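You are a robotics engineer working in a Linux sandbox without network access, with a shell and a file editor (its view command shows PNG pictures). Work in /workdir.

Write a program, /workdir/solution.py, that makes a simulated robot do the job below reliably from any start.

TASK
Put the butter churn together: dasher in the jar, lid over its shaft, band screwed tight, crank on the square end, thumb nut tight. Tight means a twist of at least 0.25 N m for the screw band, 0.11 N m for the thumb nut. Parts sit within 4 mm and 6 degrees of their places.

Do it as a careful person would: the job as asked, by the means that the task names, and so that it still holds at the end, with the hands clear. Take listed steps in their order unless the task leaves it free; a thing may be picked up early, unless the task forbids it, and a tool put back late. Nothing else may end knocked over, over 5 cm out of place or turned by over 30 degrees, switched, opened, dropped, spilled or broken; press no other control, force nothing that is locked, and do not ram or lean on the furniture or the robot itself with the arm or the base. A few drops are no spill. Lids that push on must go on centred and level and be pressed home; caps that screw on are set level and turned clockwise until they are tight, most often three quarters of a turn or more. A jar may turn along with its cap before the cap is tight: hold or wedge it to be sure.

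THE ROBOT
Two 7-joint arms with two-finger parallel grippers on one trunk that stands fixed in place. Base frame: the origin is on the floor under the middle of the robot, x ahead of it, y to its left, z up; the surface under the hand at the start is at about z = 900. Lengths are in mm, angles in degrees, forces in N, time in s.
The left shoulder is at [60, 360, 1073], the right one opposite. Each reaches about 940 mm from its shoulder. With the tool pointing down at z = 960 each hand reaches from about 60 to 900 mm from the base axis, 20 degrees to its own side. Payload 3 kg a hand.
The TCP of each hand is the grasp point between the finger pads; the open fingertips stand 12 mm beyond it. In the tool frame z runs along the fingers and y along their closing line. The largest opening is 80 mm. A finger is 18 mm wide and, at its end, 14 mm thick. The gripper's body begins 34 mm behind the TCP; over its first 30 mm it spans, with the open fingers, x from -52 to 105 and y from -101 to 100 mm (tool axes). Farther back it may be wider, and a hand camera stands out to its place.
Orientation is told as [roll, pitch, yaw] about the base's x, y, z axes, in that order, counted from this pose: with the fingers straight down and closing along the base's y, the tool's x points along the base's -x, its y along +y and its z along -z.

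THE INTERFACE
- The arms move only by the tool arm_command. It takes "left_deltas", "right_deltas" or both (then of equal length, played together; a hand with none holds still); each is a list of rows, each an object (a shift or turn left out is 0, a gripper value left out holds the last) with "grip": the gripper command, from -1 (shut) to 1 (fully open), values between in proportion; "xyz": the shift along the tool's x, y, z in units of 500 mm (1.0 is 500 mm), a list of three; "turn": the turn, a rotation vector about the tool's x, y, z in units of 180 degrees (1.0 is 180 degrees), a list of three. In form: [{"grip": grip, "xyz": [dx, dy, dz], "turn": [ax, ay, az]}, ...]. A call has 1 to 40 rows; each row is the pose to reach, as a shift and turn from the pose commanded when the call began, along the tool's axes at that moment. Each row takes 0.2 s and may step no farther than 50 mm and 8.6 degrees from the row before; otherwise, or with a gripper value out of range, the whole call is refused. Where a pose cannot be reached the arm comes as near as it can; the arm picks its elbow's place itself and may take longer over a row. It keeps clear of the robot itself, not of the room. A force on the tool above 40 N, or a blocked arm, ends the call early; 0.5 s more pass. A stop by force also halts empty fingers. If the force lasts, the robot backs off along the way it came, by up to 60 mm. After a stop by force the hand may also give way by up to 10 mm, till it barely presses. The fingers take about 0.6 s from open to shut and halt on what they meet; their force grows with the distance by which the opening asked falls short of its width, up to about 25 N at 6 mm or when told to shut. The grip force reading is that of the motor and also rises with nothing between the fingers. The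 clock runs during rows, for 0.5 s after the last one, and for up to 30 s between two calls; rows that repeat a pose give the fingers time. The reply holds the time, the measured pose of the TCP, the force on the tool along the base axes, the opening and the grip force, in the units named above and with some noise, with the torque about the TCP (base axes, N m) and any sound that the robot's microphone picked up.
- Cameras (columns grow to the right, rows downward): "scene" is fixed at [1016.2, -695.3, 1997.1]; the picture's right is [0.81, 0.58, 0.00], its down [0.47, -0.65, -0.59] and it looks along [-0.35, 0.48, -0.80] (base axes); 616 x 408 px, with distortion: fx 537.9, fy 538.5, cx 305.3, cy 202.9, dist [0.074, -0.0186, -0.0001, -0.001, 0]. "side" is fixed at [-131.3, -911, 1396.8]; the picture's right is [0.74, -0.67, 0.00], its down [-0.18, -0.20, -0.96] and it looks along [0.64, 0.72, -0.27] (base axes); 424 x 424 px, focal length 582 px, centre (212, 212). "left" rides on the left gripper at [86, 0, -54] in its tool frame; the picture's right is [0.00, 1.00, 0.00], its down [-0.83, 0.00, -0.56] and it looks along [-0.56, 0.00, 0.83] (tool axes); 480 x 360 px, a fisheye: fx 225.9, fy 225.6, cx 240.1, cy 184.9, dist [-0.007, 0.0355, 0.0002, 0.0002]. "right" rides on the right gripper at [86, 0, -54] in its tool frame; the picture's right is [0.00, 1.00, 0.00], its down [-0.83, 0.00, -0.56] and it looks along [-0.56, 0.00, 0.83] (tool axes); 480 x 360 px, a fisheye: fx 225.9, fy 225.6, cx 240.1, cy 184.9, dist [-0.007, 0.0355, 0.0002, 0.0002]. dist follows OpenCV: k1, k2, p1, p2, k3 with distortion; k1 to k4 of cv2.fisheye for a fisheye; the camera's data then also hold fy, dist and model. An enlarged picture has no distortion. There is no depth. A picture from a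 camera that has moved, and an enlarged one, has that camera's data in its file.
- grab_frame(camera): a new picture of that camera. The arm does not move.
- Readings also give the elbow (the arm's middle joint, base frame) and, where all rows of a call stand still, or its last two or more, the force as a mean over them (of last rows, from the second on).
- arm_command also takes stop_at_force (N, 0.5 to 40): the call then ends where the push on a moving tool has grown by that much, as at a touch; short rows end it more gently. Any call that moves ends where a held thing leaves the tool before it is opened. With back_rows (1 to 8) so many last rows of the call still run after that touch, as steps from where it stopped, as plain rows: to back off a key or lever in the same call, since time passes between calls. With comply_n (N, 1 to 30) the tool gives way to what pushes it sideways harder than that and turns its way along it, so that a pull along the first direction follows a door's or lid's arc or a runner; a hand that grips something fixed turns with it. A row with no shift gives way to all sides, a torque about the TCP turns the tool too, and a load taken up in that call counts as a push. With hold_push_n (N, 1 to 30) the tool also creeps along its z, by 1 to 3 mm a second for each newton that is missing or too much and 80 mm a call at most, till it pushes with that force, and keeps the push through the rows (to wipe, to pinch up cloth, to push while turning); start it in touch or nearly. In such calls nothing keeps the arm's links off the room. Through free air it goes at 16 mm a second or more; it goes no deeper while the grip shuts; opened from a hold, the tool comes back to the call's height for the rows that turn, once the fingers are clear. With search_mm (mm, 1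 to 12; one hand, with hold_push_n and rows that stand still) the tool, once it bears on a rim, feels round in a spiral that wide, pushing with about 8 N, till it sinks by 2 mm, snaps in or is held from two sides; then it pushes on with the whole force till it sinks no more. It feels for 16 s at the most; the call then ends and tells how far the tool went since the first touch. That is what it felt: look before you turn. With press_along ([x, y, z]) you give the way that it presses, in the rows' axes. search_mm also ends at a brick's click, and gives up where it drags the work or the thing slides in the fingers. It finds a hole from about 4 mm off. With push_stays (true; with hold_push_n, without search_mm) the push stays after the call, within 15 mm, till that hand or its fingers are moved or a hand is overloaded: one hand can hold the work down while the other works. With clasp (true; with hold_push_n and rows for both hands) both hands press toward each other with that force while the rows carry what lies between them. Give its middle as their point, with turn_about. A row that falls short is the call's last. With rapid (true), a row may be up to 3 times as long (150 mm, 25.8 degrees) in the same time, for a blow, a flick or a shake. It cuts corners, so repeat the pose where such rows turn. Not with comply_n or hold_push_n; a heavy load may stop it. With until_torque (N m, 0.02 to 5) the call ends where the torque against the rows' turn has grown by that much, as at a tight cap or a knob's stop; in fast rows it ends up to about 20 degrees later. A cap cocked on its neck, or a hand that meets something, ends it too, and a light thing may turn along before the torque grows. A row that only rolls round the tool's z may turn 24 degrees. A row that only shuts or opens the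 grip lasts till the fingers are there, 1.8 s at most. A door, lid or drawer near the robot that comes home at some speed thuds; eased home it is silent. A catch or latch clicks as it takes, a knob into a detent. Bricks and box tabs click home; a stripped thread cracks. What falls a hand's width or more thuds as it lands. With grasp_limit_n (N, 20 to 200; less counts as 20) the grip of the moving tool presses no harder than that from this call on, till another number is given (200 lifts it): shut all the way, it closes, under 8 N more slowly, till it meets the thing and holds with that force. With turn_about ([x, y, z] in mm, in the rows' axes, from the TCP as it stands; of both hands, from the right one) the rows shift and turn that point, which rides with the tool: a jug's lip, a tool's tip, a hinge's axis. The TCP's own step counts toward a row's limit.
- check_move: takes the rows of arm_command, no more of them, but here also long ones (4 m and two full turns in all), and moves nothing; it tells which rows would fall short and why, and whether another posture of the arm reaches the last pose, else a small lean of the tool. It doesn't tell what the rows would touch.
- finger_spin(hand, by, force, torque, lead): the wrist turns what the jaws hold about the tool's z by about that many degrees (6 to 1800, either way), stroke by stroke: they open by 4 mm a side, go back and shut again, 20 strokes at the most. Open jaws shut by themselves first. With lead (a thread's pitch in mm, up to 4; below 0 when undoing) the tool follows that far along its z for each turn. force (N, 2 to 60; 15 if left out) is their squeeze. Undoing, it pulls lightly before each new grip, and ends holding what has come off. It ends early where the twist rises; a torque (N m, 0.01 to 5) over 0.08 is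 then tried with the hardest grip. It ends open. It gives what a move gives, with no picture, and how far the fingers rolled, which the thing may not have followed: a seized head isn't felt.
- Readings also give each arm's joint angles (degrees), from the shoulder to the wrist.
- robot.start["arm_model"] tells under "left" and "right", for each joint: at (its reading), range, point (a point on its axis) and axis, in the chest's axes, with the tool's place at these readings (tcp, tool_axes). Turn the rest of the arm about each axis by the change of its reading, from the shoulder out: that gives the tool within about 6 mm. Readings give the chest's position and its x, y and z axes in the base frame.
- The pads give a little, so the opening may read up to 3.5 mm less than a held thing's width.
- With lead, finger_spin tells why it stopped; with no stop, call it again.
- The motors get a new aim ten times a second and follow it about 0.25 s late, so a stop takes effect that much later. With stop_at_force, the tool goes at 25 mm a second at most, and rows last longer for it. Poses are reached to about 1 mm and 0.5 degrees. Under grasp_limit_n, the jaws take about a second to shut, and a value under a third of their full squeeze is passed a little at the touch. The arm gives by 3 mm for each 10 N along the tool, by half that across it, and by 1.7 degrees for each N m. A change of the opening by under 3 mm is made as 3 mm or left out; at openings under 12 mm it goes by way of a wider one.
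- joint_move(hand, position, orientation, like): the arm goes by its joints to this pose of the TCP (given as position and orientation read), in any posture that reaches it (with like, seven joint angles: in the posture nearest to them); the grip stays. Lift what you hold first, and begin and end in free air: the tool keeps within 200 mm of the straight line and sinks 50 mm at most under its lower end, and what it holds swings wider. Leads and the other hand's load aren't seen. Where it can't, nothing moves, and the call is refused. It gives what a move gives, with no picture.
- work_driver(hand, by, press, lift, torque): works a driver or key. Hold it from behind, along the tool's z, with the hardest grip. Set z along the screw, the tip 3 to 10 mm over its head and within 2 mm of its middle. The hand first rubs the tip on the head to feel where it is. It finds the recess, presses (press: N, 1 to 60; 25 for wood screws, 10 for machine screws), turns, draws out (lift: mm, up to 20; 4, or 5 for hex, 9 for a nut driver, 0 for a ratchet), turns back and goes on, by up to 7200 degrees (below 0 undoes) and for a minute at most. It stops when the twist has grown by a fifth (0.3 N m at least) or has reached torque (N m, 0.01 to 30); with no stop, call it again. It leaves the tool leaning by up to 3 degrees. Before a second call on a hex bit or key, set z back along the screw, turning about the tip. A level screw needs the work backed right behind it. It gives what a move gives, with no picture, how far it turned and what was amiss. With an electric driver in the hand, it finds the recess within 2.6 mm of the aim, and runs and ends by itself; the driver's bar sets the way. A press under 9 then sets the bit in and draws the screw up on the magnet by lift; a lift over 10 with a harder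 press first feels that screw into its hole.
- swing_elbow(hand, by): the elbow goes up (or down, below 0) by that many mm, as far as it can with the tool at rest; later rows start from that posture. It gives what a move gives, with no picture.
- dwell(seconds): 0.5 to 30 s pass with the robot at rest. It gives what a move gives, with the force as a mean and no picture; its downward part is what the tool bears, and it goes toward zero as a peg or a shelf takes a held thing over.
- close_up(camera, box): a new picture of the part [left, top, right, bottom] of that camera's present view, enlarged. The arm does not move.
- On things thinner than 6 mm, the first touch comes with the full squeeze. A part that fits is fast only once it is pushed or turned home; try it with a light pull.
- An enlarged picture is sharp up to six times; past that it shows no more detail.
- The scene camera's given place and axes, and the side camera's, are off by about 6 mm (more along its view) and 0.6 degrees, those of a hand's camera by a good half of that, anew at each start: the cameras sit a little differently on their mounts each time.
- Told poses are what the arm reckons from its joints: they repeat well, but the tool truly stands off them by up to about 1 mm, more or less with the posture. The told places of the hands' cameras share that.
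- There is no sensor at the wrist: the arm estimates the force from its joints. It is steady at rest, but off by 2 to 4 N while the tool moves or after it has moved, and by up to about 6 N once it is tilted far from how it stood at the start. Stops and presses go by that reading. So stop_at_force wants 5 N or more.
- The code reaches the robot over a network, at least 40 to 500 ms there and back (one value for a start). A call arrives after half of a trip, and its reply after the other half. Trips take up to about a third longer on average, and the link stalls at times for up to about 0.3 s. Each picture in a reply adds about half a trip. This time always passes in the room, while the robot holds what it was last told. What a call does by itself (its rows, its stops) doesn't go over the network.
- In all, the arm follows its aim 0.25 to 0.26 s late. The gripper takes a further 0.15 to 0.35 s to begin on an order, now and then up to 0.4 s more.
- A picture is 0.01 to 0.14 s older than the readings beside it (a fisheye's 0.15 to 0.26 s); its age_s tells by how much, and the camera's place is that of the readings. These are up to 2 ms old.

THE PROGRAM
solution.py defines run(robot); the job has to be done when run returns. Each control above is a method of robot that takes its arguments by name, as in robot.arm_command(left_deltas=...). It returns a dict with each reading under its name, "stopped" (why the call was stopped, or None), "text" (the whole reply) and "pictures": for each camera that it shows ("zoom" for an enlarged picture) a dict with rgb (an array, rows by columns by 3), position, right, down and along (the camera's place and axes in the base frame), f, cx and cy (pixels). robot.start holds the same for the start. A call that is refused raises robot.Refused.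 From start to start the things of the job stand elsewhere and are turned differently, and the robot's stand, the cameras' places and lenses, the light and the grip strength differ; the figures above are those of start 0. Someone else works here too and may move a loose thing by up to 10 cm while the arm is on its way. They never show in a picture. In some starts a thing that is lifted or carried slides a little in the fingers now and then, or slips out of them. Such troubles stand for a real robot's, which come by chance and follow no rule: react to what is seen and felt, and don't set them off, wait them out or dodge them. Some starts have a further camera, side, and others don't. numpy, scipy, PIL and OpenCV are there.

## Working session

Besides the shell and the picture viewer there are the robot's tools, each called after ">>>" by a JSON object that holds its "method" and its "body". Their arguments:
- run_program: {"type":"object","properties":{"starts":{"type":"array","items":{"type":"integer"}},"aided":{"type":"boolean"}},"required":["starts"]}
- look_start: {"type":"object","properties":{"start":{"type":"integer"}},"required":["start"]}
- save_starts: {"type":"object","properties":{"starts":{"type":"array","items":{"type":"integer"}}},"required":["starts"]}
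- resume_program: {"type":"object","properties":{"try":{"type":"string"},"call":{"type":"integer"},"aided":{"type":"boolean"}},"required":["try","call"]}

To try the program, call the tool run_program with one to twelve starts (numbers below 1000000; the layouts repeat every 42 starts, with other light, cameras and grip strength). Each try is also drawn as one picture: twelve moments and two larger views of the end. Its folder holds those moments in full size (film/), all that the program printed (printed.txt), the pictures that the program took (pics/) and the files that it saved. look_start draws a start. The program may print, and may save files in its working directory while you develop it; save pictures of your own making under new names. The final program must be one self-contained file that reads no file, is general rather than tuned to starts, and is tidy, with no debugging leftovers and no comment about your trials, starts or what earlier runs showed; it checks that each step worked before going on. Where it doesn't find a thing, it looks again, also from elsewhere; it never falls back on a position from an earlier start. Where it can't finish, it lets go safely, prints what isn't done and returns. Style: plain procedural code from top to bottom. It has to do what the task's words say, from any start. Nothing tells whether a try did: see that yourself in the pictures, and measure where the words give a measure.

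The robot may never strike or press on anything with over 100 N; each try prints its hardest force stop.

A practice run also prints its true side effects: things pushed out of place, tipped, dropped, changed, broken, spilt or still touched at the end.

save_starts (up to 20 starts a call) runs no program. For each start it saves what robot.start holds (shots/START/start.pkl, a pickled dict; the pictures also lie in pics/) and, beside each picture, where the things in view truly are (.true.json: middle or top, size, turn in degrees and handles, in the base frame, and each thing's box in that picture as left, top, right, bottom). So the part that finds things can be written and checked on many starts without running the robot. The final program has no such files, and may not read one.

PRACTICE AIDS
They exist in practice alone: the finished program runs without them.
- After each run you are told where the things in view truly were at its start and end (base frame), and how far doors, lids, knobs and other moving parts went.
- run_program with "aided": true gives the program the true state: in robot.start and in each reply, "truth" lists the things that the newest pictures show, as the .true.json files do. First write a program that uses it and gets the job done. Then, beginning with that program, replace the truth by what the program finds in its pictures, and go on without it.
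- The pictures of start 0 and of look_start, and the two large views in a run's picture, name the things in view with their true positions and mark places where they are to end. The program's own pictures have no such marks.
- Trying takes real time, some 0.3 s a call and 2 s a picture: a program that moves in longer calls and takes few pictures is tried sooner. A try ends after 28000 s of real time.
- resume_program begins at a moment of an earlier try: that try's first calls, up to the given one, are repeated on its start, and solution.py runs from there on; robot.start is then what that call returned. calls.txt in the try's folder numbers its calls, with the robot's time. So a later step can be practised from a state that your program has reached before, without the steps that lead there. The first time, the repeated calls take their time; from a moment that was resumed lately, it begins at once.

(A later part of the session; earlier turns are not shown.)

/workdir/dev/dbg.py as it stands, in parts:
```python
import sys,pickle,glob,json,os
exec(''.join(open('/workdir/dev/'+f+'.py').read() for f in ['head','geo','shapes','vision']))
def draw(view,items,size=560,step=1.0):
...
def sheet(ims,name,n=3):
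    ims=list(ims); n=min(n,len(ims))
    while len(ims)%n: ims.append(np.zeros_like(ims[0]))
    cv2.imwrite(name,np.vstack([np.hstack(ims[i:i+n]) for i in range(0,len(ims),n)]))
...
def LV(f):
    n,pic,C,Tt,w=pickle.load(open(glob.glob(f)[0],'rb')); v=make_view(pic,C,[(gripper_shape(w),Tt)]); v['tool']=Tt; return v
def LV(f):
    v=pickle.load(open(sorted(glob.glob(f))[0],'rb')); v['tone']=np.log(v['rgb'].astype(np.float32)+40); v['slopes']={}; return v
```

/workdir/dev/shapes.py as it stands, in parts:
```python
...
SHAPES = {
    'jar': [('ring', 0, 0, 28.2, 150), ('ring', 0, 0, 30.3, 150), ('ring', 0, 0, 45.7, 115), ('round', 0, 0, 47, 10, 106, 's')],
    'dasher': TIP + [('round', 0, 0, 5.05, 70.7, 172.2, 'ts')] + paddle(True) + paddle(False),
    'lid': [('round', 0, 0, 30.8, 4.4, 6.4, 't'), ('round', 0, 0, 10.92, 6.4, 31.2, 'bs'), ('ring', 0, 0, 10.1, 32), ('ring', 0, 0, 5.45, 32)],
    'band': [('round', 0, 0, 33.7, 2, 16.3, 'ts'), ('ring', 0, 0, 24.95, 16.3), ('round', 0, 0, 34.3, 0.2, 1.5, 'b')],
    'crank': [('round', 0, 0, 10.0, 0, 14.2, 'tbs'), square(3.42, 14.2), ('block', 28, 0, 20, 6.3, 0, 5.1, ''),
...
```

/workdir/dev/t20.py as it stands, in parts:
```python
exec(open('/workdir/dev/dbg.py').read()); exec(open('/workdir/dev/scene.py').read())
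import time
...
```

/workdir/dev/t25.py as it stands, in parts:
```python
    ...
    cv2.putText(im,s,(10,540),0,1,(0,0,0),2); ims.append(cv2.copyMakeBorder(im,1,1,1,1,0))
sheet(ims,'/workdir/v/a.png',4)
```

```bash
cd /workdir/runs; cat 034_start0/log.txt | cut -c1-200; echo; cat 034_start20/log.txt | cut -c1-200
```

```text
35 c30 v18 survey dasher 789,-10 0.58 lid 673,146 0.85 band 714,-316 0.85 crank 704,-186 0.70 nut 770,-103 0.60 jar 663,-11 0.40
35 c30 v18 CHECKPOINT survey
35 c30 v18 PLAN dasher right  3 [ 788.  -11. 1069.   40.   30.] [ 662.  -12. 1075.   33.   30.] [30. 25.]
61 c32 v19 see dasher (789.3 -9.7 901.7 y14.5 t0.0) 0.91
65 c34 v20 see dasher (789.3 -9.6 901.2 y14.5 t0.0) 0.92
68 c36 v21 see dasher (789.0 -9.7 901.7 y14.4 t0.0) 0.93
71 c37 v21 grip dasher 9.20 25.00
75 c40 v22 held dasher [ 0.07 -0.08  0.18  0.02  0.06  0.01] [ 0.38  0.36 -0.27 -0.07  0.35 -0.03] [0.76 0.77]
75 c40 v22 see jar (663.4 -11.2 899.2 y5.0 t0.0) 0.89
78 c42 v23 held dasher [-0.27  0.14  0.11  0.09 -0.26 -0.15] [-1.15 -0.31  1.79  0.33 -0.66  0.03] [0.76 0.76]
78 c42 v23 see jar (663.1 -10.8 899.0 y5.0 t0.0) 0.85
81 c44 v24 held dasher [-0.1  -0.03  0.11  0.02 -0.09  0.17] [ 0.05  0.28 -0.61 -0.22  0.46  0.16] [0.76 0.78]
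81 c44 v24 see jar (662.8 -10.7 899.1 y5.0 t0.0) 0.85
96 c46 v24 lower 3.40 [-1.9 -1.4  2.7] 9.20
97 c47 v24 lower 3.50 [-2.1 -0.4  1.9] 9.20
103 c50 v25 held dasher [ 0.04 -0.43 -0.08 -0.01 -0.13 -0.02] [-0.04 -0.59 -0.98 -0.52  0.64 -0.2 ] [0.74 0.75]
103 c50 v25 see jar (663.4 -11.0 898.4 y5.0 t0.0) 0.88
106 c52 v26 held dasher [-0.04 -0.29  0.07 -0.02 -0.03  0.09] [-0.1  -0.19 -0.59 -0.38  0.65 -0.04] [0.74 0.76]
106 c52 v26 see jar (663.0 -10.4 899.2 y5.0 t0.0) 0.86
109 c54 v27 held dasher [-0.31  0.29  0.16 -0.15 -0.02 -0.36] [-1.02  0.01  1.07 -0.12  0.03 -0.18] [0.75 0.75]
109 c54 v27 see jar (662.2 -10.5 899.4 y5.0 t0.0) 0.85
123 c56 v27 lower 3.40 [-1.5 -2.2  0.9] 9.20
125 c57 v27 lower 3.40 [0.  1.2 1.4] 9.20
130 c62 v29 seated dasher (661.6 -11.6 907.7 y6.5 t0.1) 0.84 over 1.6
135 c63 v29 CHECKPOINT dasher
135 c63 v29 PLAN lid left  0 [ 673.  146.  931. -140.   -0.] [ 662.  -12. 1076. -134.   -0.] [30. 28.]
149 c65 v30 see lid (672.8 145.1 900.9 y-0.0 t0.0) 0.92
153 c67 v31 see lid (672.8 145.1 900.9 y-0.0 t0.0) 0.86
156 c69 v32 see lid (672.6 144.8 900.2 y-0.0 t0.0) 0.89
159 c70 v32 grip lid 21.60 25.00
164 c73 v33 held lid [ 0.46 -1.03  0.15  0.71  0.23  0.  ] [ 0.52 -1.42  0.14  0.02  0.1   0.  ] [0.75 0.78]
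164 c73 v33 see dasher (673.1 -9.6 907.8 y18.3 t0.0) 0.58
167 c75 v34 held lid [ 0.13  0.12 -0.54 -0.62  0.04  0.  ] [ 0.06 -0.06 -0.81 -0.69 -0.25  0.  ] [0.79 0.79]
167 c75 v34 see dasher (669.9 -10.9 907.8 y18.3 t0.0) 0.62
169 c77 v35 held lid [-0.08  0.04  0.22  0.1  -0.01 -0.  ] [ 0.05  0.04  0.29 -0.   -0.16 -0.  ] [0.76 0.77]
169 c77 v35 see dasher (669.9 -11.0 907.7 y18.3 t0.0) 0.65
169 c77 v35 see jar (665.6 -10.4 896.9 y5.0 t0.0) 0.74
178 c78 v35 lower 4.30 [0.3 0.9 1.7] 21.60
180 c79 v35 lower 4.20 [0.4 1.9 1.8] 21.60
183 c82 v36 held lid [ 0.05 -0.18  0.4   0.36 -0.35 -0.  ] [ 0.7   0.07  0.66  0.48 -1.2   0.01] [0.75 0.78]
183 c82 v36 see dasher (664.8 -12.2 907.1 y12.1 t0.0) 0.75
186 c84 v37 held lid [ 0.19  0.21 -0.47 -0.27  0.09  0.  ] [ 0.3   0.3  -0.73  0.25 -0.44  0.01] [0.75 0.76]
186 c84 v37 see dasher (663.6 -12.7 907.2 y12.1 t0.0) 0.89
188 c86 v38 held lid [-0.12  0.07 -0.28  0.11 -0.25 -0.  ] [-0.15  0.09 -0.45  0.39 -0.49  0.01] [0.77 0.79]
188 c86 v38 see dasher (663.5 -12.6 907.6 y12.1 t0.0) 0.88
188 c86 v38 see jar (661.9 -12.4 900.5 y5.0 t0.0) 0.80
198 c87 v38 lower -0.80 [1.3 0.9 1. ] 21.30
203 c92 v40 seated lid (662.2 -12.3 1045.3 y6.4 t0.5) 0.93 over -0.2
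208 c93 v40 CHECKPOINT lid
208 c93 v40 PLAN band right  14 [ 713. -318.  917. -130.  -50.] [ 662.  -15. 1058.  -99.  -50.] [17. 26.]
222 c96 v41 see band (714.0 -317.5 898.7 y-5.0 t0.0) 1.00
226 c98 v42 see band (714.1 -317.7 899.0 y-5.0 t0.0) 0.99
229 c100 v43 see band (714.2 -317.6 899.2 y-5.0 t0.0) 0.99
231 c101 v43 grip band 68.30 24.70
237 c104 v44 held band [-0.14  0.4  -0.03 -0.24 -0.1   0.  ] [ 0.73  1.24 -0.28 -7.68  0.9  -0.06] [0.25 0.8 ]
237 c104 v44 see lid (663.0 -11.9 1045.9 y6.4 t0.0) 0.40
240 c106 v45 held band [ 0.21 -0.65  0.14  0.54  0.18 -0.  ] [ 0.35 -0.18  0.39  6.21 -1.46  0.02] [0.8  0.79]
240 c106 v45 see lid (662.7 -12.2 1045.7 y6.4 t0.0) 0.43
242 c108 v46 held band [-0.18  0.32  0.06 -0.06 -0.19  0.  ] [-0.14  0.29  0.1  -0.35 -0.6  -0.02] [0.83 0.82]
242 c108 v46 see lid (662.8 -11.9 1045.0 y6.4 t0.0) 0.52
245 c110 v47 held band [-0.11  0.2   0.17  0.19 -0.11  0.  ] [ 0.03  0.8   0.57  7.18 -1.59  0.04] [0.88 0.87]
245 c110 v47 see lid (662.9 -11.7 1044.3 y6.4 t0.0) 0.57
249 c111 v47 lower 0.40 [ 0.7 -1.2 -1. ] 67.80
254 c116 v49 seated band (662.8 -12.0 1041.5 y26.7 t0.3) 0.94 over -0.1
261 c118 v49 PLAN band left -42 -110.00 140
268 c121 v50 follow band (662.5 -12.4 1041.8 y26.7 t0.0) 0.87 (663.4 -11.9 907.3 y-2.0 t0.0) 0.91
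271 c123 v51 follow band (662.4 -12.5 1041.7 y26.7 t0.0) 0.93 (663.4 -11.9 907.3 y3.9 t0.0) 0.91
274 c125 v51 grip band 68.30 25.20
279 c126 v51 stroke 140 True [   0.2     5.75   -1.05 -139.9 ] [ 1.6  5.  11.1] 0.12 rel 1 jar -12
286 c129 v52 follow band (663.5 -12.0 1040.3 y26.7 t0.0) 0.94 (664.4 -11.6 907.0 y3.7 t0.0) 0.88
289 c131 v52 grip band 67.80 25.20
295 c132 v52 stroke 140 True [   1.5     5.71   -1.73 -139.4 ] [ 2.6  3.8 10.6] -0.12 rel 226 jar -16
301 c135 v53 follow band (666.1 -12.5 1038.9 y26.7 t0.0) 0.94 (667.2 -11.8 907.2 y0.8 t0.0) 0.95
304 c137 v53 grip band 68.00 24.70
310 c138 v53 stroke 140 True [   1.71    5.59   -2.53 -140.06] [ 2.9  3.8 12.1] 0.18 rel 88 jar -20
316 c141 v54 follow band (668.7 -13.2 1037.3 y26.7 t0.0) 0.93 (669.8 -12.6 906.9 y-2.5 t0.0) 0.90
320 c143 v54 grip band 68.30 24.80
325 c144 v54 stroke 140 True [   0.48    3.75   -3.99 -140.03] [-0.2  0.7 11.3] 0.37 rel 29 jar -99
331 c147 v55 follow band (670.6 -17.7 1037.0 y26.7 t0.0) 0.94 (671.1 -18.3 907.0 y7.0 t0.0) 0.95
335 c149 v55 grip band 68.00 24.90
340 c150 v55 stroke 140 True [  -0.08    4.18   -6.12 -140.03] [-2.2  1.4 11.7] 0.32 rel 28 jar 129
347 c153 v56 follow band (671.6 -22.5 1036.7 y26.7 t0.0) 0.96 (670.7 -22.6 906.5 y-31.5 t0.0) 0.89
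350 c155 v56 grip band 68.30 25.10
354 c156 v56 stroke 30 True [ -2.24  -1.24 -11.45 -29.57] [-3.   1.2 22.8] 0.51 rel 28 jar 103
357 c159 v57 follow band (672.9 -24.5 1036.5 y26.7 t0.0) 0.95 (672.0 -24.1 906.3 y-62.7 t0.0) 0.92
362 c160 v57 CHECKPOINT band
362 c160 v57 PLAN crank right  11 [ 704. -185.  917.  103.  -15.] [ 672.  -23. 1095.  117.  -15.] [21. 24.]
371 c162 v58 see crank (703.7 -186.1 902.1 y-76.4 t0.0) 0.94
375 c164 v59 see crank (703.7 -186.3 901.2 y-76.4 t0.0) 0.93
378 c166 v60 see crank (703.6 -186.2 901.0 y-76.6 t0.0) 0.89
381 c167 v60 grip crank 18.60 25.00
387 c170 v61 held crank [-0.1  -0.22 -0.14  0.    0.2   0.26] [-1.24 -0.33 -0.39  2.09  1.07  0.66] [0.47 0.81]
387 c170 v61 see dasher (680.5 -37.2 906.5 y-91.7 t0.0) 0.35
389 c171 v61 SETBACK the right hand did not get there (out of reach)
389 c172 v61 TRUTH jar[673, -22, 975]y103t0 dasher[672, -22, 1006]y-150t0 lid[672, -22, 1061]y-30t0 band[673, -22, 1046]y131t0 crank[685, -21, 1153]y-83t1 nut[770, -102, 907]y-138t0

29 c30 v18 survey dasher 661,23 0.59 lid 550,129 0.78 band 546,-232 0.86 crank 579,-323 0.68 nut 527,-127 0.60 jar 538,12 0.34
29 c30 v18 CHECKPOINT survey
29 c30 v18 PLAN dasher left  2 [ 660.   23. 1069.   10.   15.] [ 537.   12. 1076.    2.   15.] [30. 34.]
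58 c32 v19 see dasher (660.7 23.5 902.1 y53.4 t0.0) 0.90
62 c34 v20 see dasher (660.7 23.4 902.0 y53.4 t0.0) 0.89
65 c36 v21 see dasher (660.6 23.2 902.2 y53.3 t0.0) 0.87
67 c37 v21 grip dasher 9.10 42.50
70 c40 v22 held dasher [-0.01 -0.05  0.07 -0.   -0.04 -0.08] [ 0.59 -0.09 -1.15 -0.02  0.1  -0.1 ] [0.66 0.67]
70 c40 v22 see jar (538.7 13.2 897.6 y5.0 t0.0) 0.77
73 c42 v23 held dasher [-0.07  0.09  0.06  0.01 -0.06  0.09] [ 0.18  0.14 -1.26  0.03  0.44  0.15] [0.67 0.68]
73 c42 v23 see jar (539.0 13.1 896.2 y5.0 t0.0) 0.80
76 c44 v24 held dasher [ 0.16  0.1   0.04  0.04  0.08 -0.02] [ 1.08  0.16 -1.61  0.06  0.36  0.02] [0.65 0.67]
76 c44 v24 see jar (539.0 13.0 896.0 y5.0 t0.0) 0.81
89 c46 v24 lower 13.80 [0.6 0.2 0.4] 8.80
90 c47 v24 lower 13.80 [1.  1.3 0.1] 8.80
95 c50 v25 held dasher [0.02 0.11 0.14 0.16 0.22 1.23] [-0.84  0.23 -8.25  0.19  0.72  1.41] [0.48 0.67]
95 c50 v25 see jar (539.2 12.6 896.1 y5.0 t0.0) 0.79
98 c52 v26 held dasher [-0.08 -0.06 -0.05 -0.06 -0.18  0.1 ] [-0.17 -0.09 -0.42 -0.06  0.09  0.09] [0.66 0.66]
98 c52 v26 see jar (539.4 13.5 896.1 y5.0 t0.0) 0.80
101 c54 v27 held dasher [-0.01  0.12 -0.13 -0.05 -0.28 -0.  ] [ 0.1   0.16 -0.95 -0.02  0.19  0.02] [0.65 0.67]
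101 c54 v27 see jar (539.5 13.1 895.7 y5.0 t0.0) 0.80
114 c56 v27 lower 6.10 [0.9 0.3 1.5] 8.80
115 c57 v27 lower 6.00 [2.5 0.  0.7] 8.80
120 c60 v28 held dasher [-0.19 -0.25 -0.04  0.14 -0.14  0.04] [-2.79 -0.48  2.89  0.03  0.29 -0.07] [0.66 0.64]
120 c60 v28 see jar (539.1 12.5 895.8 y5.0 t0.0) 0.85
122 c62 v29 held dasher [-0.14  0.16  0.05 -0.19  0.19  0.01] [-1.46  0.25 -0.08 -0.15  1.36  0.09] [0.66 0.67]
122 c62 v29 see jar (539.4 13.3 895.7 y5.0 t0.0) 0.80
125 c64 v30 held dasher [-0.29 -0.04  0.02  0.04 -0.23  0.03] [-1.4  -0.05 -0.07  0.05  0.56  0.03] [0.64 0.65]
125 c64 v30 see jar (539.4 13.0 895.1 y5.0 t0.0) 0.81
138 c66 v30 lower 6.80 [ 1.1 -0.8  1.2] 8.80
139 c67 v30 lower 6.90 [ 0.1 -2.8 -0.3] 8.80
143 c68 v30 SETBACK the dasher does not go down onto its seat
143 c69 v30 TRUTH jar[537, 13, 975]y52t0 dasher[540, 14, 1155]y135t2 lid[550, 129, 916]y-97t0 band[547, -232, 908]y21t0 crank[606, -314, 921]y20t0 nut[527, -127, 907]y67t0
```

```bash
cd /workdir/dev && cat > sv.py <<'E'
# usage: sv.py run cols size n[:shape@part,...] ...
import sys,pickle,glob,types
A=sys.argv[1:]
src=''.join(open('/workdir/dev/'+f+'.py').read() for f in 'head geo shapes vision arm motion scene plan job'.split())
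exec(open('/workdir/dev/dbg.py').read()); exec(src)
def V(run,n): return LV(f'/workdir/runs/{run}*/v{int(n):03d}_*.pkl')
if A and A[0]!='x':
    ims=[]
    for a in A[3:]:
        run=A[0]
        if '/' in a: run,a=a.split('/')
        n,*names=a.split(':'); v=V(run,n); items=[]
        for nm in (names[0].split(',') if names else []):
            if nm=='held': items.append((SHAPES[v['held'][1]],v['tool']@v['held'][2]))
            else: items.append((SHAPES[nm],v['parts'][nm]))
        im=draw(v,items,int(A[2]),1.5); cv2.putText(im,a,(5,18),0,.6,(0,255,255),2); ims.append(im)
    sheet(ims,'/workdir/v/a.png',int(A[1]))
E
python3 sv.py 034_start0 4 400 1 24:jar 29 33 34 35 61 57
```

```text
(no output)
```

View /workdir/v/a.png

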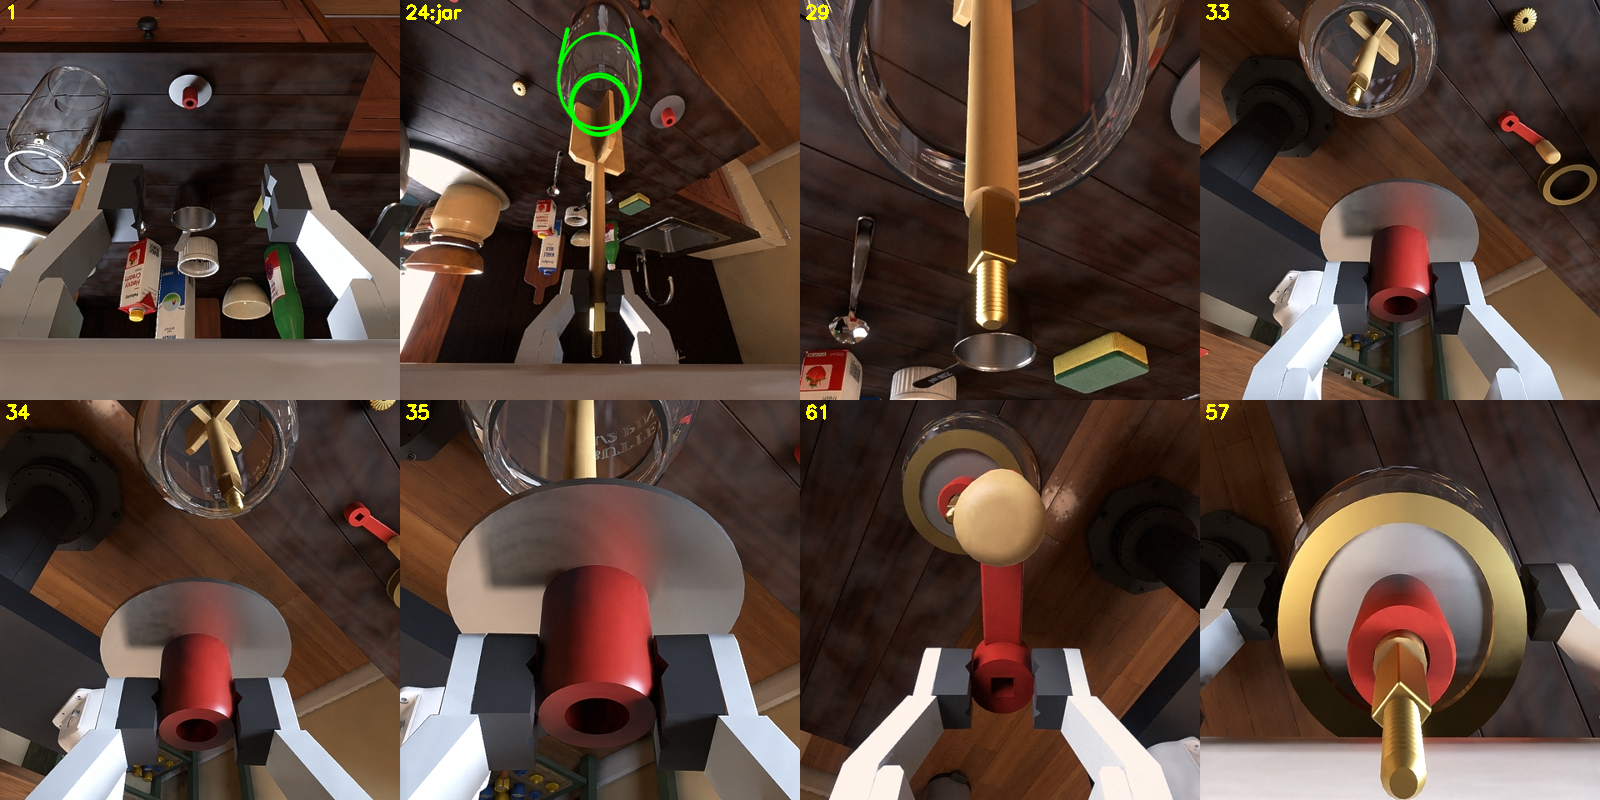

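```bash
cd /workdir/dev; wc -l head.py geo.py shapes.py vision.py arm.py motion.py scene.py plan.py job.py dev.py; cat b.sh; cat head.py geo.py shapes.py vision.py
```

```text
    8 head.py
   50 geo.py
  147 shapes.py
  147 vision.py
   65 arm.py
  117 motion.py
  127 scene.py
  270 plan.py
  414 job.py
   32 dev.py
 1377 total
#!/bin/bash
cd /workdir/dev; cat head.py geo.py shapes.py vision.py arm.py motion.py scene.py plan.py job.py dev.py $1 > ../solution.py; python3 -m py_compile ../solution.py; python3 -m pyflakes ../solution.py 2>/dev/null
import cv2
import numpy as np
from scipy import ndimage
from scipy.spatial import cKDTree
from scipy.spatial.transform import Rotation

HANDS = ('left', 'right')
STATE = {}

# ---------------------------------------------------------------- poses

DOWN = np.diag([-1.0, 1.0, -1.0])


def pose(p=(0, 0, 0), R=None):
    T = np.eye(4)
    T[:3, 3] = p
    if R is not None:
        T[:3, :3] = R
    return T


def spin(axis, degrees):
    return Rotation.from_euler(axis, degrees, degrees=True).as_matrix()


def inv(T):
    return pose(-T[:3, :3].T @ T[:3, 3], T[:3, :3].T)


def apply(T, points):
    return np.asarray(points, float) @ T[:3, :3].T + T[:3, 3]


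def nudged(T, d):
    """T shifted by d[:3] mm and turned about its own origin by d[3:] degrees (outer axes)."""
    return pose(T[:3, 3] + d[:3], Rotation.from_rotvec(d[3:6], degrees=True).as_matrix() @ T[:3, :3])


def gap(A, B):
    """The nudge that takes A to B."""
    return np.r_[B[:3, 3] - A[:3, 3], Rotation.from_matrix(B[:3, :3] @ A[:3, :3].T).as_rotvec(degrees=True)]


def raised(T, dz):
    return pose(T[:3, 3] + [0, 0, dz], T[:3, :3])


def tilt_of(T):
    return np.degrees(np.arccos(np.clip(T[2, 2], -1, 1)))


def yaw_of(T):
    return np.degrees(np.arctan2(T[1, 0], T[0, 0]))


def unit(v):
    return v / np.maximum(np.linalg.norm(v, axis=-1, keepdims=True), 1e-9)


# ---------------------------------------------------------------- shapes of the parts
# A shape is a list of pieces in the part's own frame (z up its axis, origin at its foot):
#   ('round', x, y, radius, z0, z1, edges)       a solid cylinder; edges from top, bottom and sides
#   ('block', x, y, half_x, half_y, z0, z1, edges)  a solid box
#   ('ring', x, y, radius, z) and ('line', corners)  lines that hide nothing


def square(half, z):
    return ('line', [(half, half, z), (-half, half, z), (-half, -half, z), (half, -half, z), (half, half, z)])


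def paddle(along_x):
    """Two opposite blades of the dasher."""
    rim = [(6, 0), (22.8, 0), (25.3, 2.5), (25.3, 65), (19.8, 70.7), (6, 70.7)]
    lines = [('line', [(s * a, b, z) if along_x else (b, s * a, z) for a, z in rim]) for s in (1, -1) for b in (2.45, -2.45)]
    return lines + [('block', 0, 0) + ((25.2, 2.4) if along_x else (2.4, 25.2)) + (0, 65, '')]


TIP = [('round', 0, 0, 2.5, 186.2, 196.5, 's'), ('ring', 0, 0, 1.5, 197.5), ('block', 0, 0, 3.07, 3.07, 172.5, 186.2, 'ts')]
SHAPES = {
    'jar': [('ring', 0, 0, 28.2, 150), ('ring', 0, 0, 30.3, 150), ('ring', 0, 0, 45.7, 115), ('round', 0, 0, 47, 10, 106, 's')],
    'dasher': TIP + [('round', 0, 0, 5.05, 70.7, 172.2, 'ts')] + paddle(True) + paddle(False),
    'lid': [('round', 0, 0, 30.8, 4.4, 6.4, 't'), ('round', 0, 0, 10.92, 6.4, 31.2, 'bs'), ('ring', 0, 0, 10.1, 32), ('ring', 0, 0, 5.45, 32)],
    'band': [('round', 0, 0, 33.7, 2, 16.3, 'ts'), ('ring', 0, 0, 24.95, 16.3), ('round', 0, 0, 34.3, 0.2, 1.5, 'b')],
    'crank': [('round', 0, 0, 10.0, 0, 14.2, 'tbs'), square(3.42, 14.2), ('block', 28, 0, 20, 6.3, 0, 5.1, ''),
              ('line', [(11, 6.3, 5.1), (45, 6.3, 5.1)]), ('line', [(11, -6.3, 5.1), (45, -6.3, 5.1)]), ('round', 55.3, 0, 8.55, 12, 39, 's')],
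    'nut': [('round', 0, 0, 10.35, 3.7, 13.4, 'tbs'), ('ring', 0, 0, 2.77, 14), ('round', 0, 0, 7.6, 0, 3.7, 'b')],
}


def raised_shape(shape, dz):
    pieces = []
    for kind, *d in shape:
        if kind == 'line':
            pieces.append((kind, [(x, y, z + dz) for x, y, z in d[0]]))
        else:
            pieces.append((kind, *d[:3], d[3] + dz) if kind == 'ring' else (kind, *d[:-3], d[-3] + dz, d[-2] + dz, d[-1]))
    return pieces


def outline(shape, eye, step):
    """Points along the edges of a shape as they are seen from eye, with their directions and their piece's number."""
    points, ways, pieces = [], [], []

    def add(p, t, k):
        points.append(p), ways.append(t), pieces.append(np.full(len(p), k))

    def line(a, b, k):
        a, b = np.array(a, float), np.array(b, float)
        n = max(2, int(np.linalg.norm(b - a) / step))
        add(a + (np.arange(n)[:, None] + 0.5) / n * (b - a), np.tile(unit(b - a), (n, 1)), k)

    def ring(x, y, r, z, k):
        a = np.linspace(0, 2 * np.pi, max(8, int(2 * np.pi * r / step)), endpoint=False)
        add(np.c_[x + r * np.cos(a), y + r * np.sin(a), 0 * a + z], np.c_[-np.sin(a), np.cos(a), 0 * a], k)

    for k, (kind, *d) in enumerate(shape):
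        if kind == 'ring':
            ring(*d, k)
        elif kind == 'line':
            for a, b in zip(d[0], d[0][1:]):
                line(a, b, k)
        elif kind == 'round':
            x, y, r, z0, z1, edges = d
            for z in [z1] * ('t' in edges) + [z0] * ('b' in edges):
                ring(x, y, r, z, k + (0.1 if z == z1 else 0.2))
            far = np.hypot(eye[0] - x, eye[1] - y)
            if 's' in edges and far > 1.2 * r:
                for s in (1, -1):
                    a = np.arctan2(eye[1] - y, eye[0] - x) + s * np.arccos(r / far)
                    ends = [(x + r * np.cos(a), y + r * np.sin(a), z) for z in (z0, z1)[::s]]
                    line(*ends, k + 0.3)
        else:
            x, y, hx, hy, z0, z1, edges = d
            corners = [(x + hx, y + hy), (x - hx, y + hy), (x - hx, y - hy), (x + hx, y - hy)]
            for a, b in zip(corners, corners[1:] + corners[:1]):
                for z in [z1] * ('t' in edges) + [z0] * ('b' in edges):
                    line(a + (z,), b + (z,), k + (0.1 if z == z1 else 0.2))
                if 's' in edges:
                    line(a + (z0,), a + (z1,), k + 0.3)
    return np.vstack(points), np.vstack(ways), np.concatenate(pieces)


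def hidden(points, eye, shape, grow=-0.15):
    """Which points lie behind a solid piece of the shape."""
    ray = eye - points
    ray = np.where(abs(ray) < 1e-9, 1e-9, ray)
    out = np.zeros(len(points), bool)
    for kind, *d in shape:
        if kind == 'round':
            x, y, r, z0, z1, _ = d
            t = np.sort(np.c_[z0 - grow - points[:, 2], z1 + grow - points[:, 2]] / ray[:, 2:], 1)
            lo, hi = np.maximum(t[:, 0], 0), np.minimum(t[:, 1], 1)
            p = points[:, :2] - (x, y)
            t = np.clip(-(p * ray[:, :2]).sum(1) / (ray[:, :2] ** 2).sum(1), lo, hi)
            out |= (lo < hi) & (np.linalg.norm(p + t[:, None] * ray[:, :2], axis=1) < r + grow)
        elif kind == 'block':
            x, y, hx, hy, z0, z1, _ = d
            a = (np.array([x - hx, y - hy, z0]) - grow - points) / ray
            b = (np.array([x + hx, y + hy, z1]) + grow - points) / ray
            out |= np.maximum(np.minimum(a, b).max(1), 0) < np.minimum(np.maximum(a, b).min(1), 1)
    return out


def gripper_shape(width):
    """What of the gripper stands in its own camera's view, in the tool frame."""
    shape = [('block', 0, 0, 26, 101, -100, -35, '')]
    for s in (1, -1):
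        shape += [('block', 0, s * (width / 2 + 7), 9, 7, -9, 12, ''), ('block', 0, s * (width / 2 + 13), 10, 10, -22, -4, ''),
                  ('block', 0, s * (width / 2 + 17), 11, 11, -36, -20, '')]
    return shape


def finger_edges(width):
    """The edges of the fingers and of the palm that the hand's camera sees, in the tool frame."""
    edges = [((9, 1, 9.1), (9, 12.5, 9.1)), ((9, 9.28, 7), (9, 9.28, -5)), ((9, 14.34, 6), (9, 14.34, -5)),
             ((9, 1.5, -6), (9, 7, -6)), ((-8.87, 1, -6), (-8.87, 7, -6)), ((8, 8.11, -6), (-7.9, 8.11, -6)),
             ((9, 16.75, -8), (9, 26.43, -23)), ((9, 9.08, -8), (9, 17.77, -22)), ((-8.87, 8.67, -8), (-8.87, 12.98, -16))]
    palm = ('line', [(16.2, -45, -35.18), (16.2, 45, -35.18)])
    return [palm] + [('line', [(x, s * (width / 2 + y), z) for x, y, z in edge]) for s in (1, -1) for edge in edges]


BODY = [('block', 0, 0, 20, 102, -80, -34, ''), ('block', 0, 0, 31, 102, -112, -80, ''), ('block', -41, 0, 11, 16, -80, -45, ''),
        ('block', 85, 0, 11, 18, -82, -48, ''), ('block', 103, 0, 7, 18, -82, -60, ''), ('block', 52, 0, 24, 14, -100, -62, '')]
WRIST = [('block', 0, 60, 25, 32, -152, -112, ''), ('round', 0, 0, 45, -260, -112, '')]


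def surface(shape, step=12.0):
    """Points all over the solid pieces and the rings of a shape."""
    points = []
    for kind, *d in shape:
        if kind != 'line':
            x, y, half_x, half_y, z0, z1 = {'block': d[:6], 'round': d[:3] + d[2:5], 'ring': d[:3] + d[2:4] + d[3:4]}[kind]
            half = np.array([half_x, half_y, (z1 - z0) / 2])
            cube = np.stack(np.meshgrid(*(np.linspace(-1, 1, int(2 * h / step) + 2) for h in half)), -1).reshape(-1, 3)
            cube = cube[abs(cube).max(1) == 1]
            if kind != 'block':
                cube[:, :2] = unit(cube[:, :2]) * abs(cube[:, :2]).max(1, keepdims=True)
            points.append(cube * half + [x, y, (z0 + z1) / 2])
    return np.vstack(points)


def hand_points(opening=None):
    """Points on the hand in the tool frame; without an opening, the fingers are left out."""
    return np.vstack([surface(BODY + (gripper_shape(opening)[1:] if opening else []), 14), surface(WRIST, 28)])


# ---------------------------------------------------------------- fitting shapes to pictures


def make_view(picture, mount=np.eye(4), blockers=()):
    """A picture with its camera's pose (corrected by mount) and the shapes that hide parts of it."""
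    u, _, v = np.linalg.svd(np.array([picture['right'], picture['down'], picture['along']]).T)
    told = pose(picture['position'], u @ v)
    return {'told': told, 'T': told @ mount, 'f': np.array([picture['f'], picture.get('fy', picture['f'])]),
            'c': np.array([picture['cx'], picture['cy']]) - 0.5, 'model': picture.get('model'), 'dist': picture.get('dist'),
            'rgb': picture['rgb'], 'tone': np.log(picture['rgb'].astype(np.float32) + 40), 'blockers': list(blockers), 'slopes': {}}


def bent(angle, k):
    return angle * np.polyval(np.r_[k[::-1], 1], angle * angle)


def project(view, points):
    q = apply(inv(view['T']), points)
    if view['model'] == 'fisheye':
        r = np.hypot(q[..., :1], q[..., 1:2]) + 1e-9
        flat = q[..., :2] / r * bent(np.arctan2(r, q[..., 2:]), view['dist'])
    else:
        flat = q[..., :2] / np.maximum(q[..., 2:], 1.0)
    return flat * view['f'] + view['c']


def in_picture(view, uv, border=3):
    h, w = view['rgb'].shape[:2]
    inside = (uv[..., 0] > border) & (uv[..., 0] < w - border) & (uv[..., 1] > border) & (uv[..., 1] < h - border)
    if view['model'] == 'fisheye':
        inside &= np.linalg.norm(uv - view['c'], axis=-1) < 0.5 * w
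    return inside


def unblocked(view, points):
    clear = np.ones(len(points), bool)
    for shape, T in view['blockers']:
        clear &= ~hidden(apply(inv(T), points), apply(inv(T), view['T'][:3, 3]), shape, 0.8)
    return clear


def sample(image, uv):
    flat = uv.reshape(-1, 2).astype(np.float32)
    padded = np.zeros((-(-len(flat) // 1024) * 1024, 2), np.float32)
    padded[:len(flat)] = flat
    out = cv2.remap(image, padded.reshape(-1, 1024, 2), None, cv2.INTER_LINEAR, borderMode=cv2.BORDER_REPLICATE)
    return out.reshape((-1,) + image.shape[2:])[:len(flat)].reshape(uv.shape[:-1] + image.shape[2:])


def pixels_per_mm(view, point):
    return np.linalg.norm(project(view, point + view['T'][:3, 0]) - project(view, point))


def visible_edges(view, shape, T, step):
    """The edge points of a shape at T that the view shows: in the shape's frame, with their normals in the picture."""
    eye = apply(inv(T), view['T'][:3, 3])
    points, ways, pieces = outline(shape, eye, step)
    uv = project(view, apply(T, points))
    along = project(view, apply(T, points + 0.1 * ways)) - uv
    keep = ~hidden(points, eye, shape) & unblocked(view, apply(T, points)) & in_picture(view, uv)
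    return points[keep], unit(along[keep]) @ [[0, -1], [1, 0]], pieces[keep]


def edge_strength(view, uv, normals, blur):
    """How clearly an edge with these normals passes through the pixels uv, from 0 to 1."""
    blur = round(max(blur, 0.7), 1)
    if blur not in view['slopes']:
        soft = cv2.GaussianBlur(view['tone'], (0, 0), blur)
        gx, gy = (cv2.Sobel(soft, cv2.CV_32F, dx, 1 - dx, scale=blur / 8) for dx in (1, 0))
        view['slopes'][blur] = np.dstack([(gx * gx).sum(2), (gx * gy).sum(2), (gy * gy).sum(2)])
    xx, xy, yy = np.moveaxis(sample(view['slopes'][blur], uv), -1, 0)
    nx, ny = normals[..., 0], normals[..., 1]
    across = xx * nx * nx + 2 * xy * nx * ny + yy * ny * ny
    return np.maximum(across - 2 * (xx + yy - across), 0) / (xx + yy + 0.06 ** 2) * in_picture(view, uv)


def search(views, shape, poses, shifts, grain):
    """The best of the poses, each shifted by each of shifts, with its score."""
    best = (None, -1.0)
    for T in np.reshape(poses, (-1, 4, 4)):
        total, count = np.zeros(len(shifts)), 1e-9
        for view in views:
            points, normals, _ = visible_edges(view, shape, T, max(2.0 * grain, 1.5))
            if len(points):
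                uv = project(view, apply(T, points) + shifts[:, None])
                total += edge_strength(view, uv, normals, 0.6 * grain * pixels_per_mm(view, apply(T, points.mean(0)))).sum(1)
                count += len(points)
        if total.max() / count > best[1]:
            best = (nudged(T, np.r_[shifts[total.argmax()], 0, 0, 0]), total.max() / count)
    return best


def grid(reach, grain):
    """Shifts on a lattice that reaches so far along x, y and z."""
    axes = [np.arange(-int(r / grain), int(r / grain) + 1) * grain for r in reach]
    return np.stack(np.meshgrid(*axes), -1).reshape(-1, 3).astype(float)


def nearest_edges(view, uv, normals, window):
    """How far along its normal the picture's edge lies from each point (pixels), and how clear it is."""
    steps = np.arange(-2 * (int(window) + 4), 2 * (int(window) + 4) + 1) / 2
    beside = normals @ [[0, 1], [-1, 0]]
    strip = uv[:, None, None] + normals[:, None, None] * steps[:, None, None] + beside[:, None, None] * np.arange(-2, 3)[:, None]
    profile = sample(view['tone'], strip).mean(2)
    slope = np.linalg.norm(ndimage.gaussian_filter1d(profile, 2.0, axis=1, order=1, mode='nearest'), axis=2) * 2
    peak = np.zeros(slope.shape, bool)
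    peak[:, 1:-1] = (slope[:, 1:-1] >= slope[:, :-2]) & (slope[:, 1:-1] > slope[:, 2:]) & (abs(steps[1:-1]) <= window)
    k = np.clip((peak * np.sqrt(slope) * np.exp(-(steps / window) ** 2)).argmax(1), 1, len(steps) - 2)
    a, b, c = (slope[np.arange(len(k)), k + j] for j in (-1, 0, 1))
    found = peak[np.arange(len(k)), k]
    offset = steps[k] + 0.25 * np.clip((a - c) / np.minimum(a - 2 * b + c, -1e-9), -1, 1)
    return offset, found * b ** 2 / (b ** 2 + 0.04 ** 2)


def fit(views, shape, T, doubt, reach=2.0, prior=None, step=1.0):
    """Move a shape from T until its edges lie on the pictures' edges.

    doubt gives the standard deviations (mm, degrees) by which it may be off prior. Returns the pose and the share of
    its visible edges that the pictures bear out.
    """
    prior = T if prior is None else prior
    support = 0.0
    for window in np.geomspace(reach, 0.3, 8):
        rows, misses, weights, borne = [], [], [], []
        for view in views:
            points, normals, _ = visible_edges(view, shape, T, step)
            if len(points) < 5:
                continue
            scale = pixels_per_mm(view, apply(T, points.mean(0)))
            uv = project(view, apply(T, points))
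            span = max(window * scale, 2.5)
            offset, clear = nearest_edges(view, uv, normals, span)
            moved = [project(view, apply(nudged(T, 0.01 * e), points)) - uv for e in np.eye(6)]
            rows.append(np.stack([(m * normals).sum(1) for m in moved], 1) * 100 / span)
            misses.append(offset / span), weights.append(clear), borne.append(clear * (abs(offset) < 0.7 * span))
        if not rows:
            return T, 0.0
        J, miss, weight = np.vstack(rows), np.concatenate(misses), np.concatenate(weights)
        stiff = np.diag(1 / np.maximum(doubt, 1e-3) ** 2)
        d = np.zeros(6)
        for _ in range(4):
            w = weight / (1 + ((miss - J @ d) / 0.3) ** 2)
            d = np.linalg.solve(J.T @ (w[:, None] * J) + stiff, J.T @ (w * miss) + stiff @ gap(T, prior))
        T, support = nudged(T, d), np.concatenate(borne).mean()
    return T, support
```

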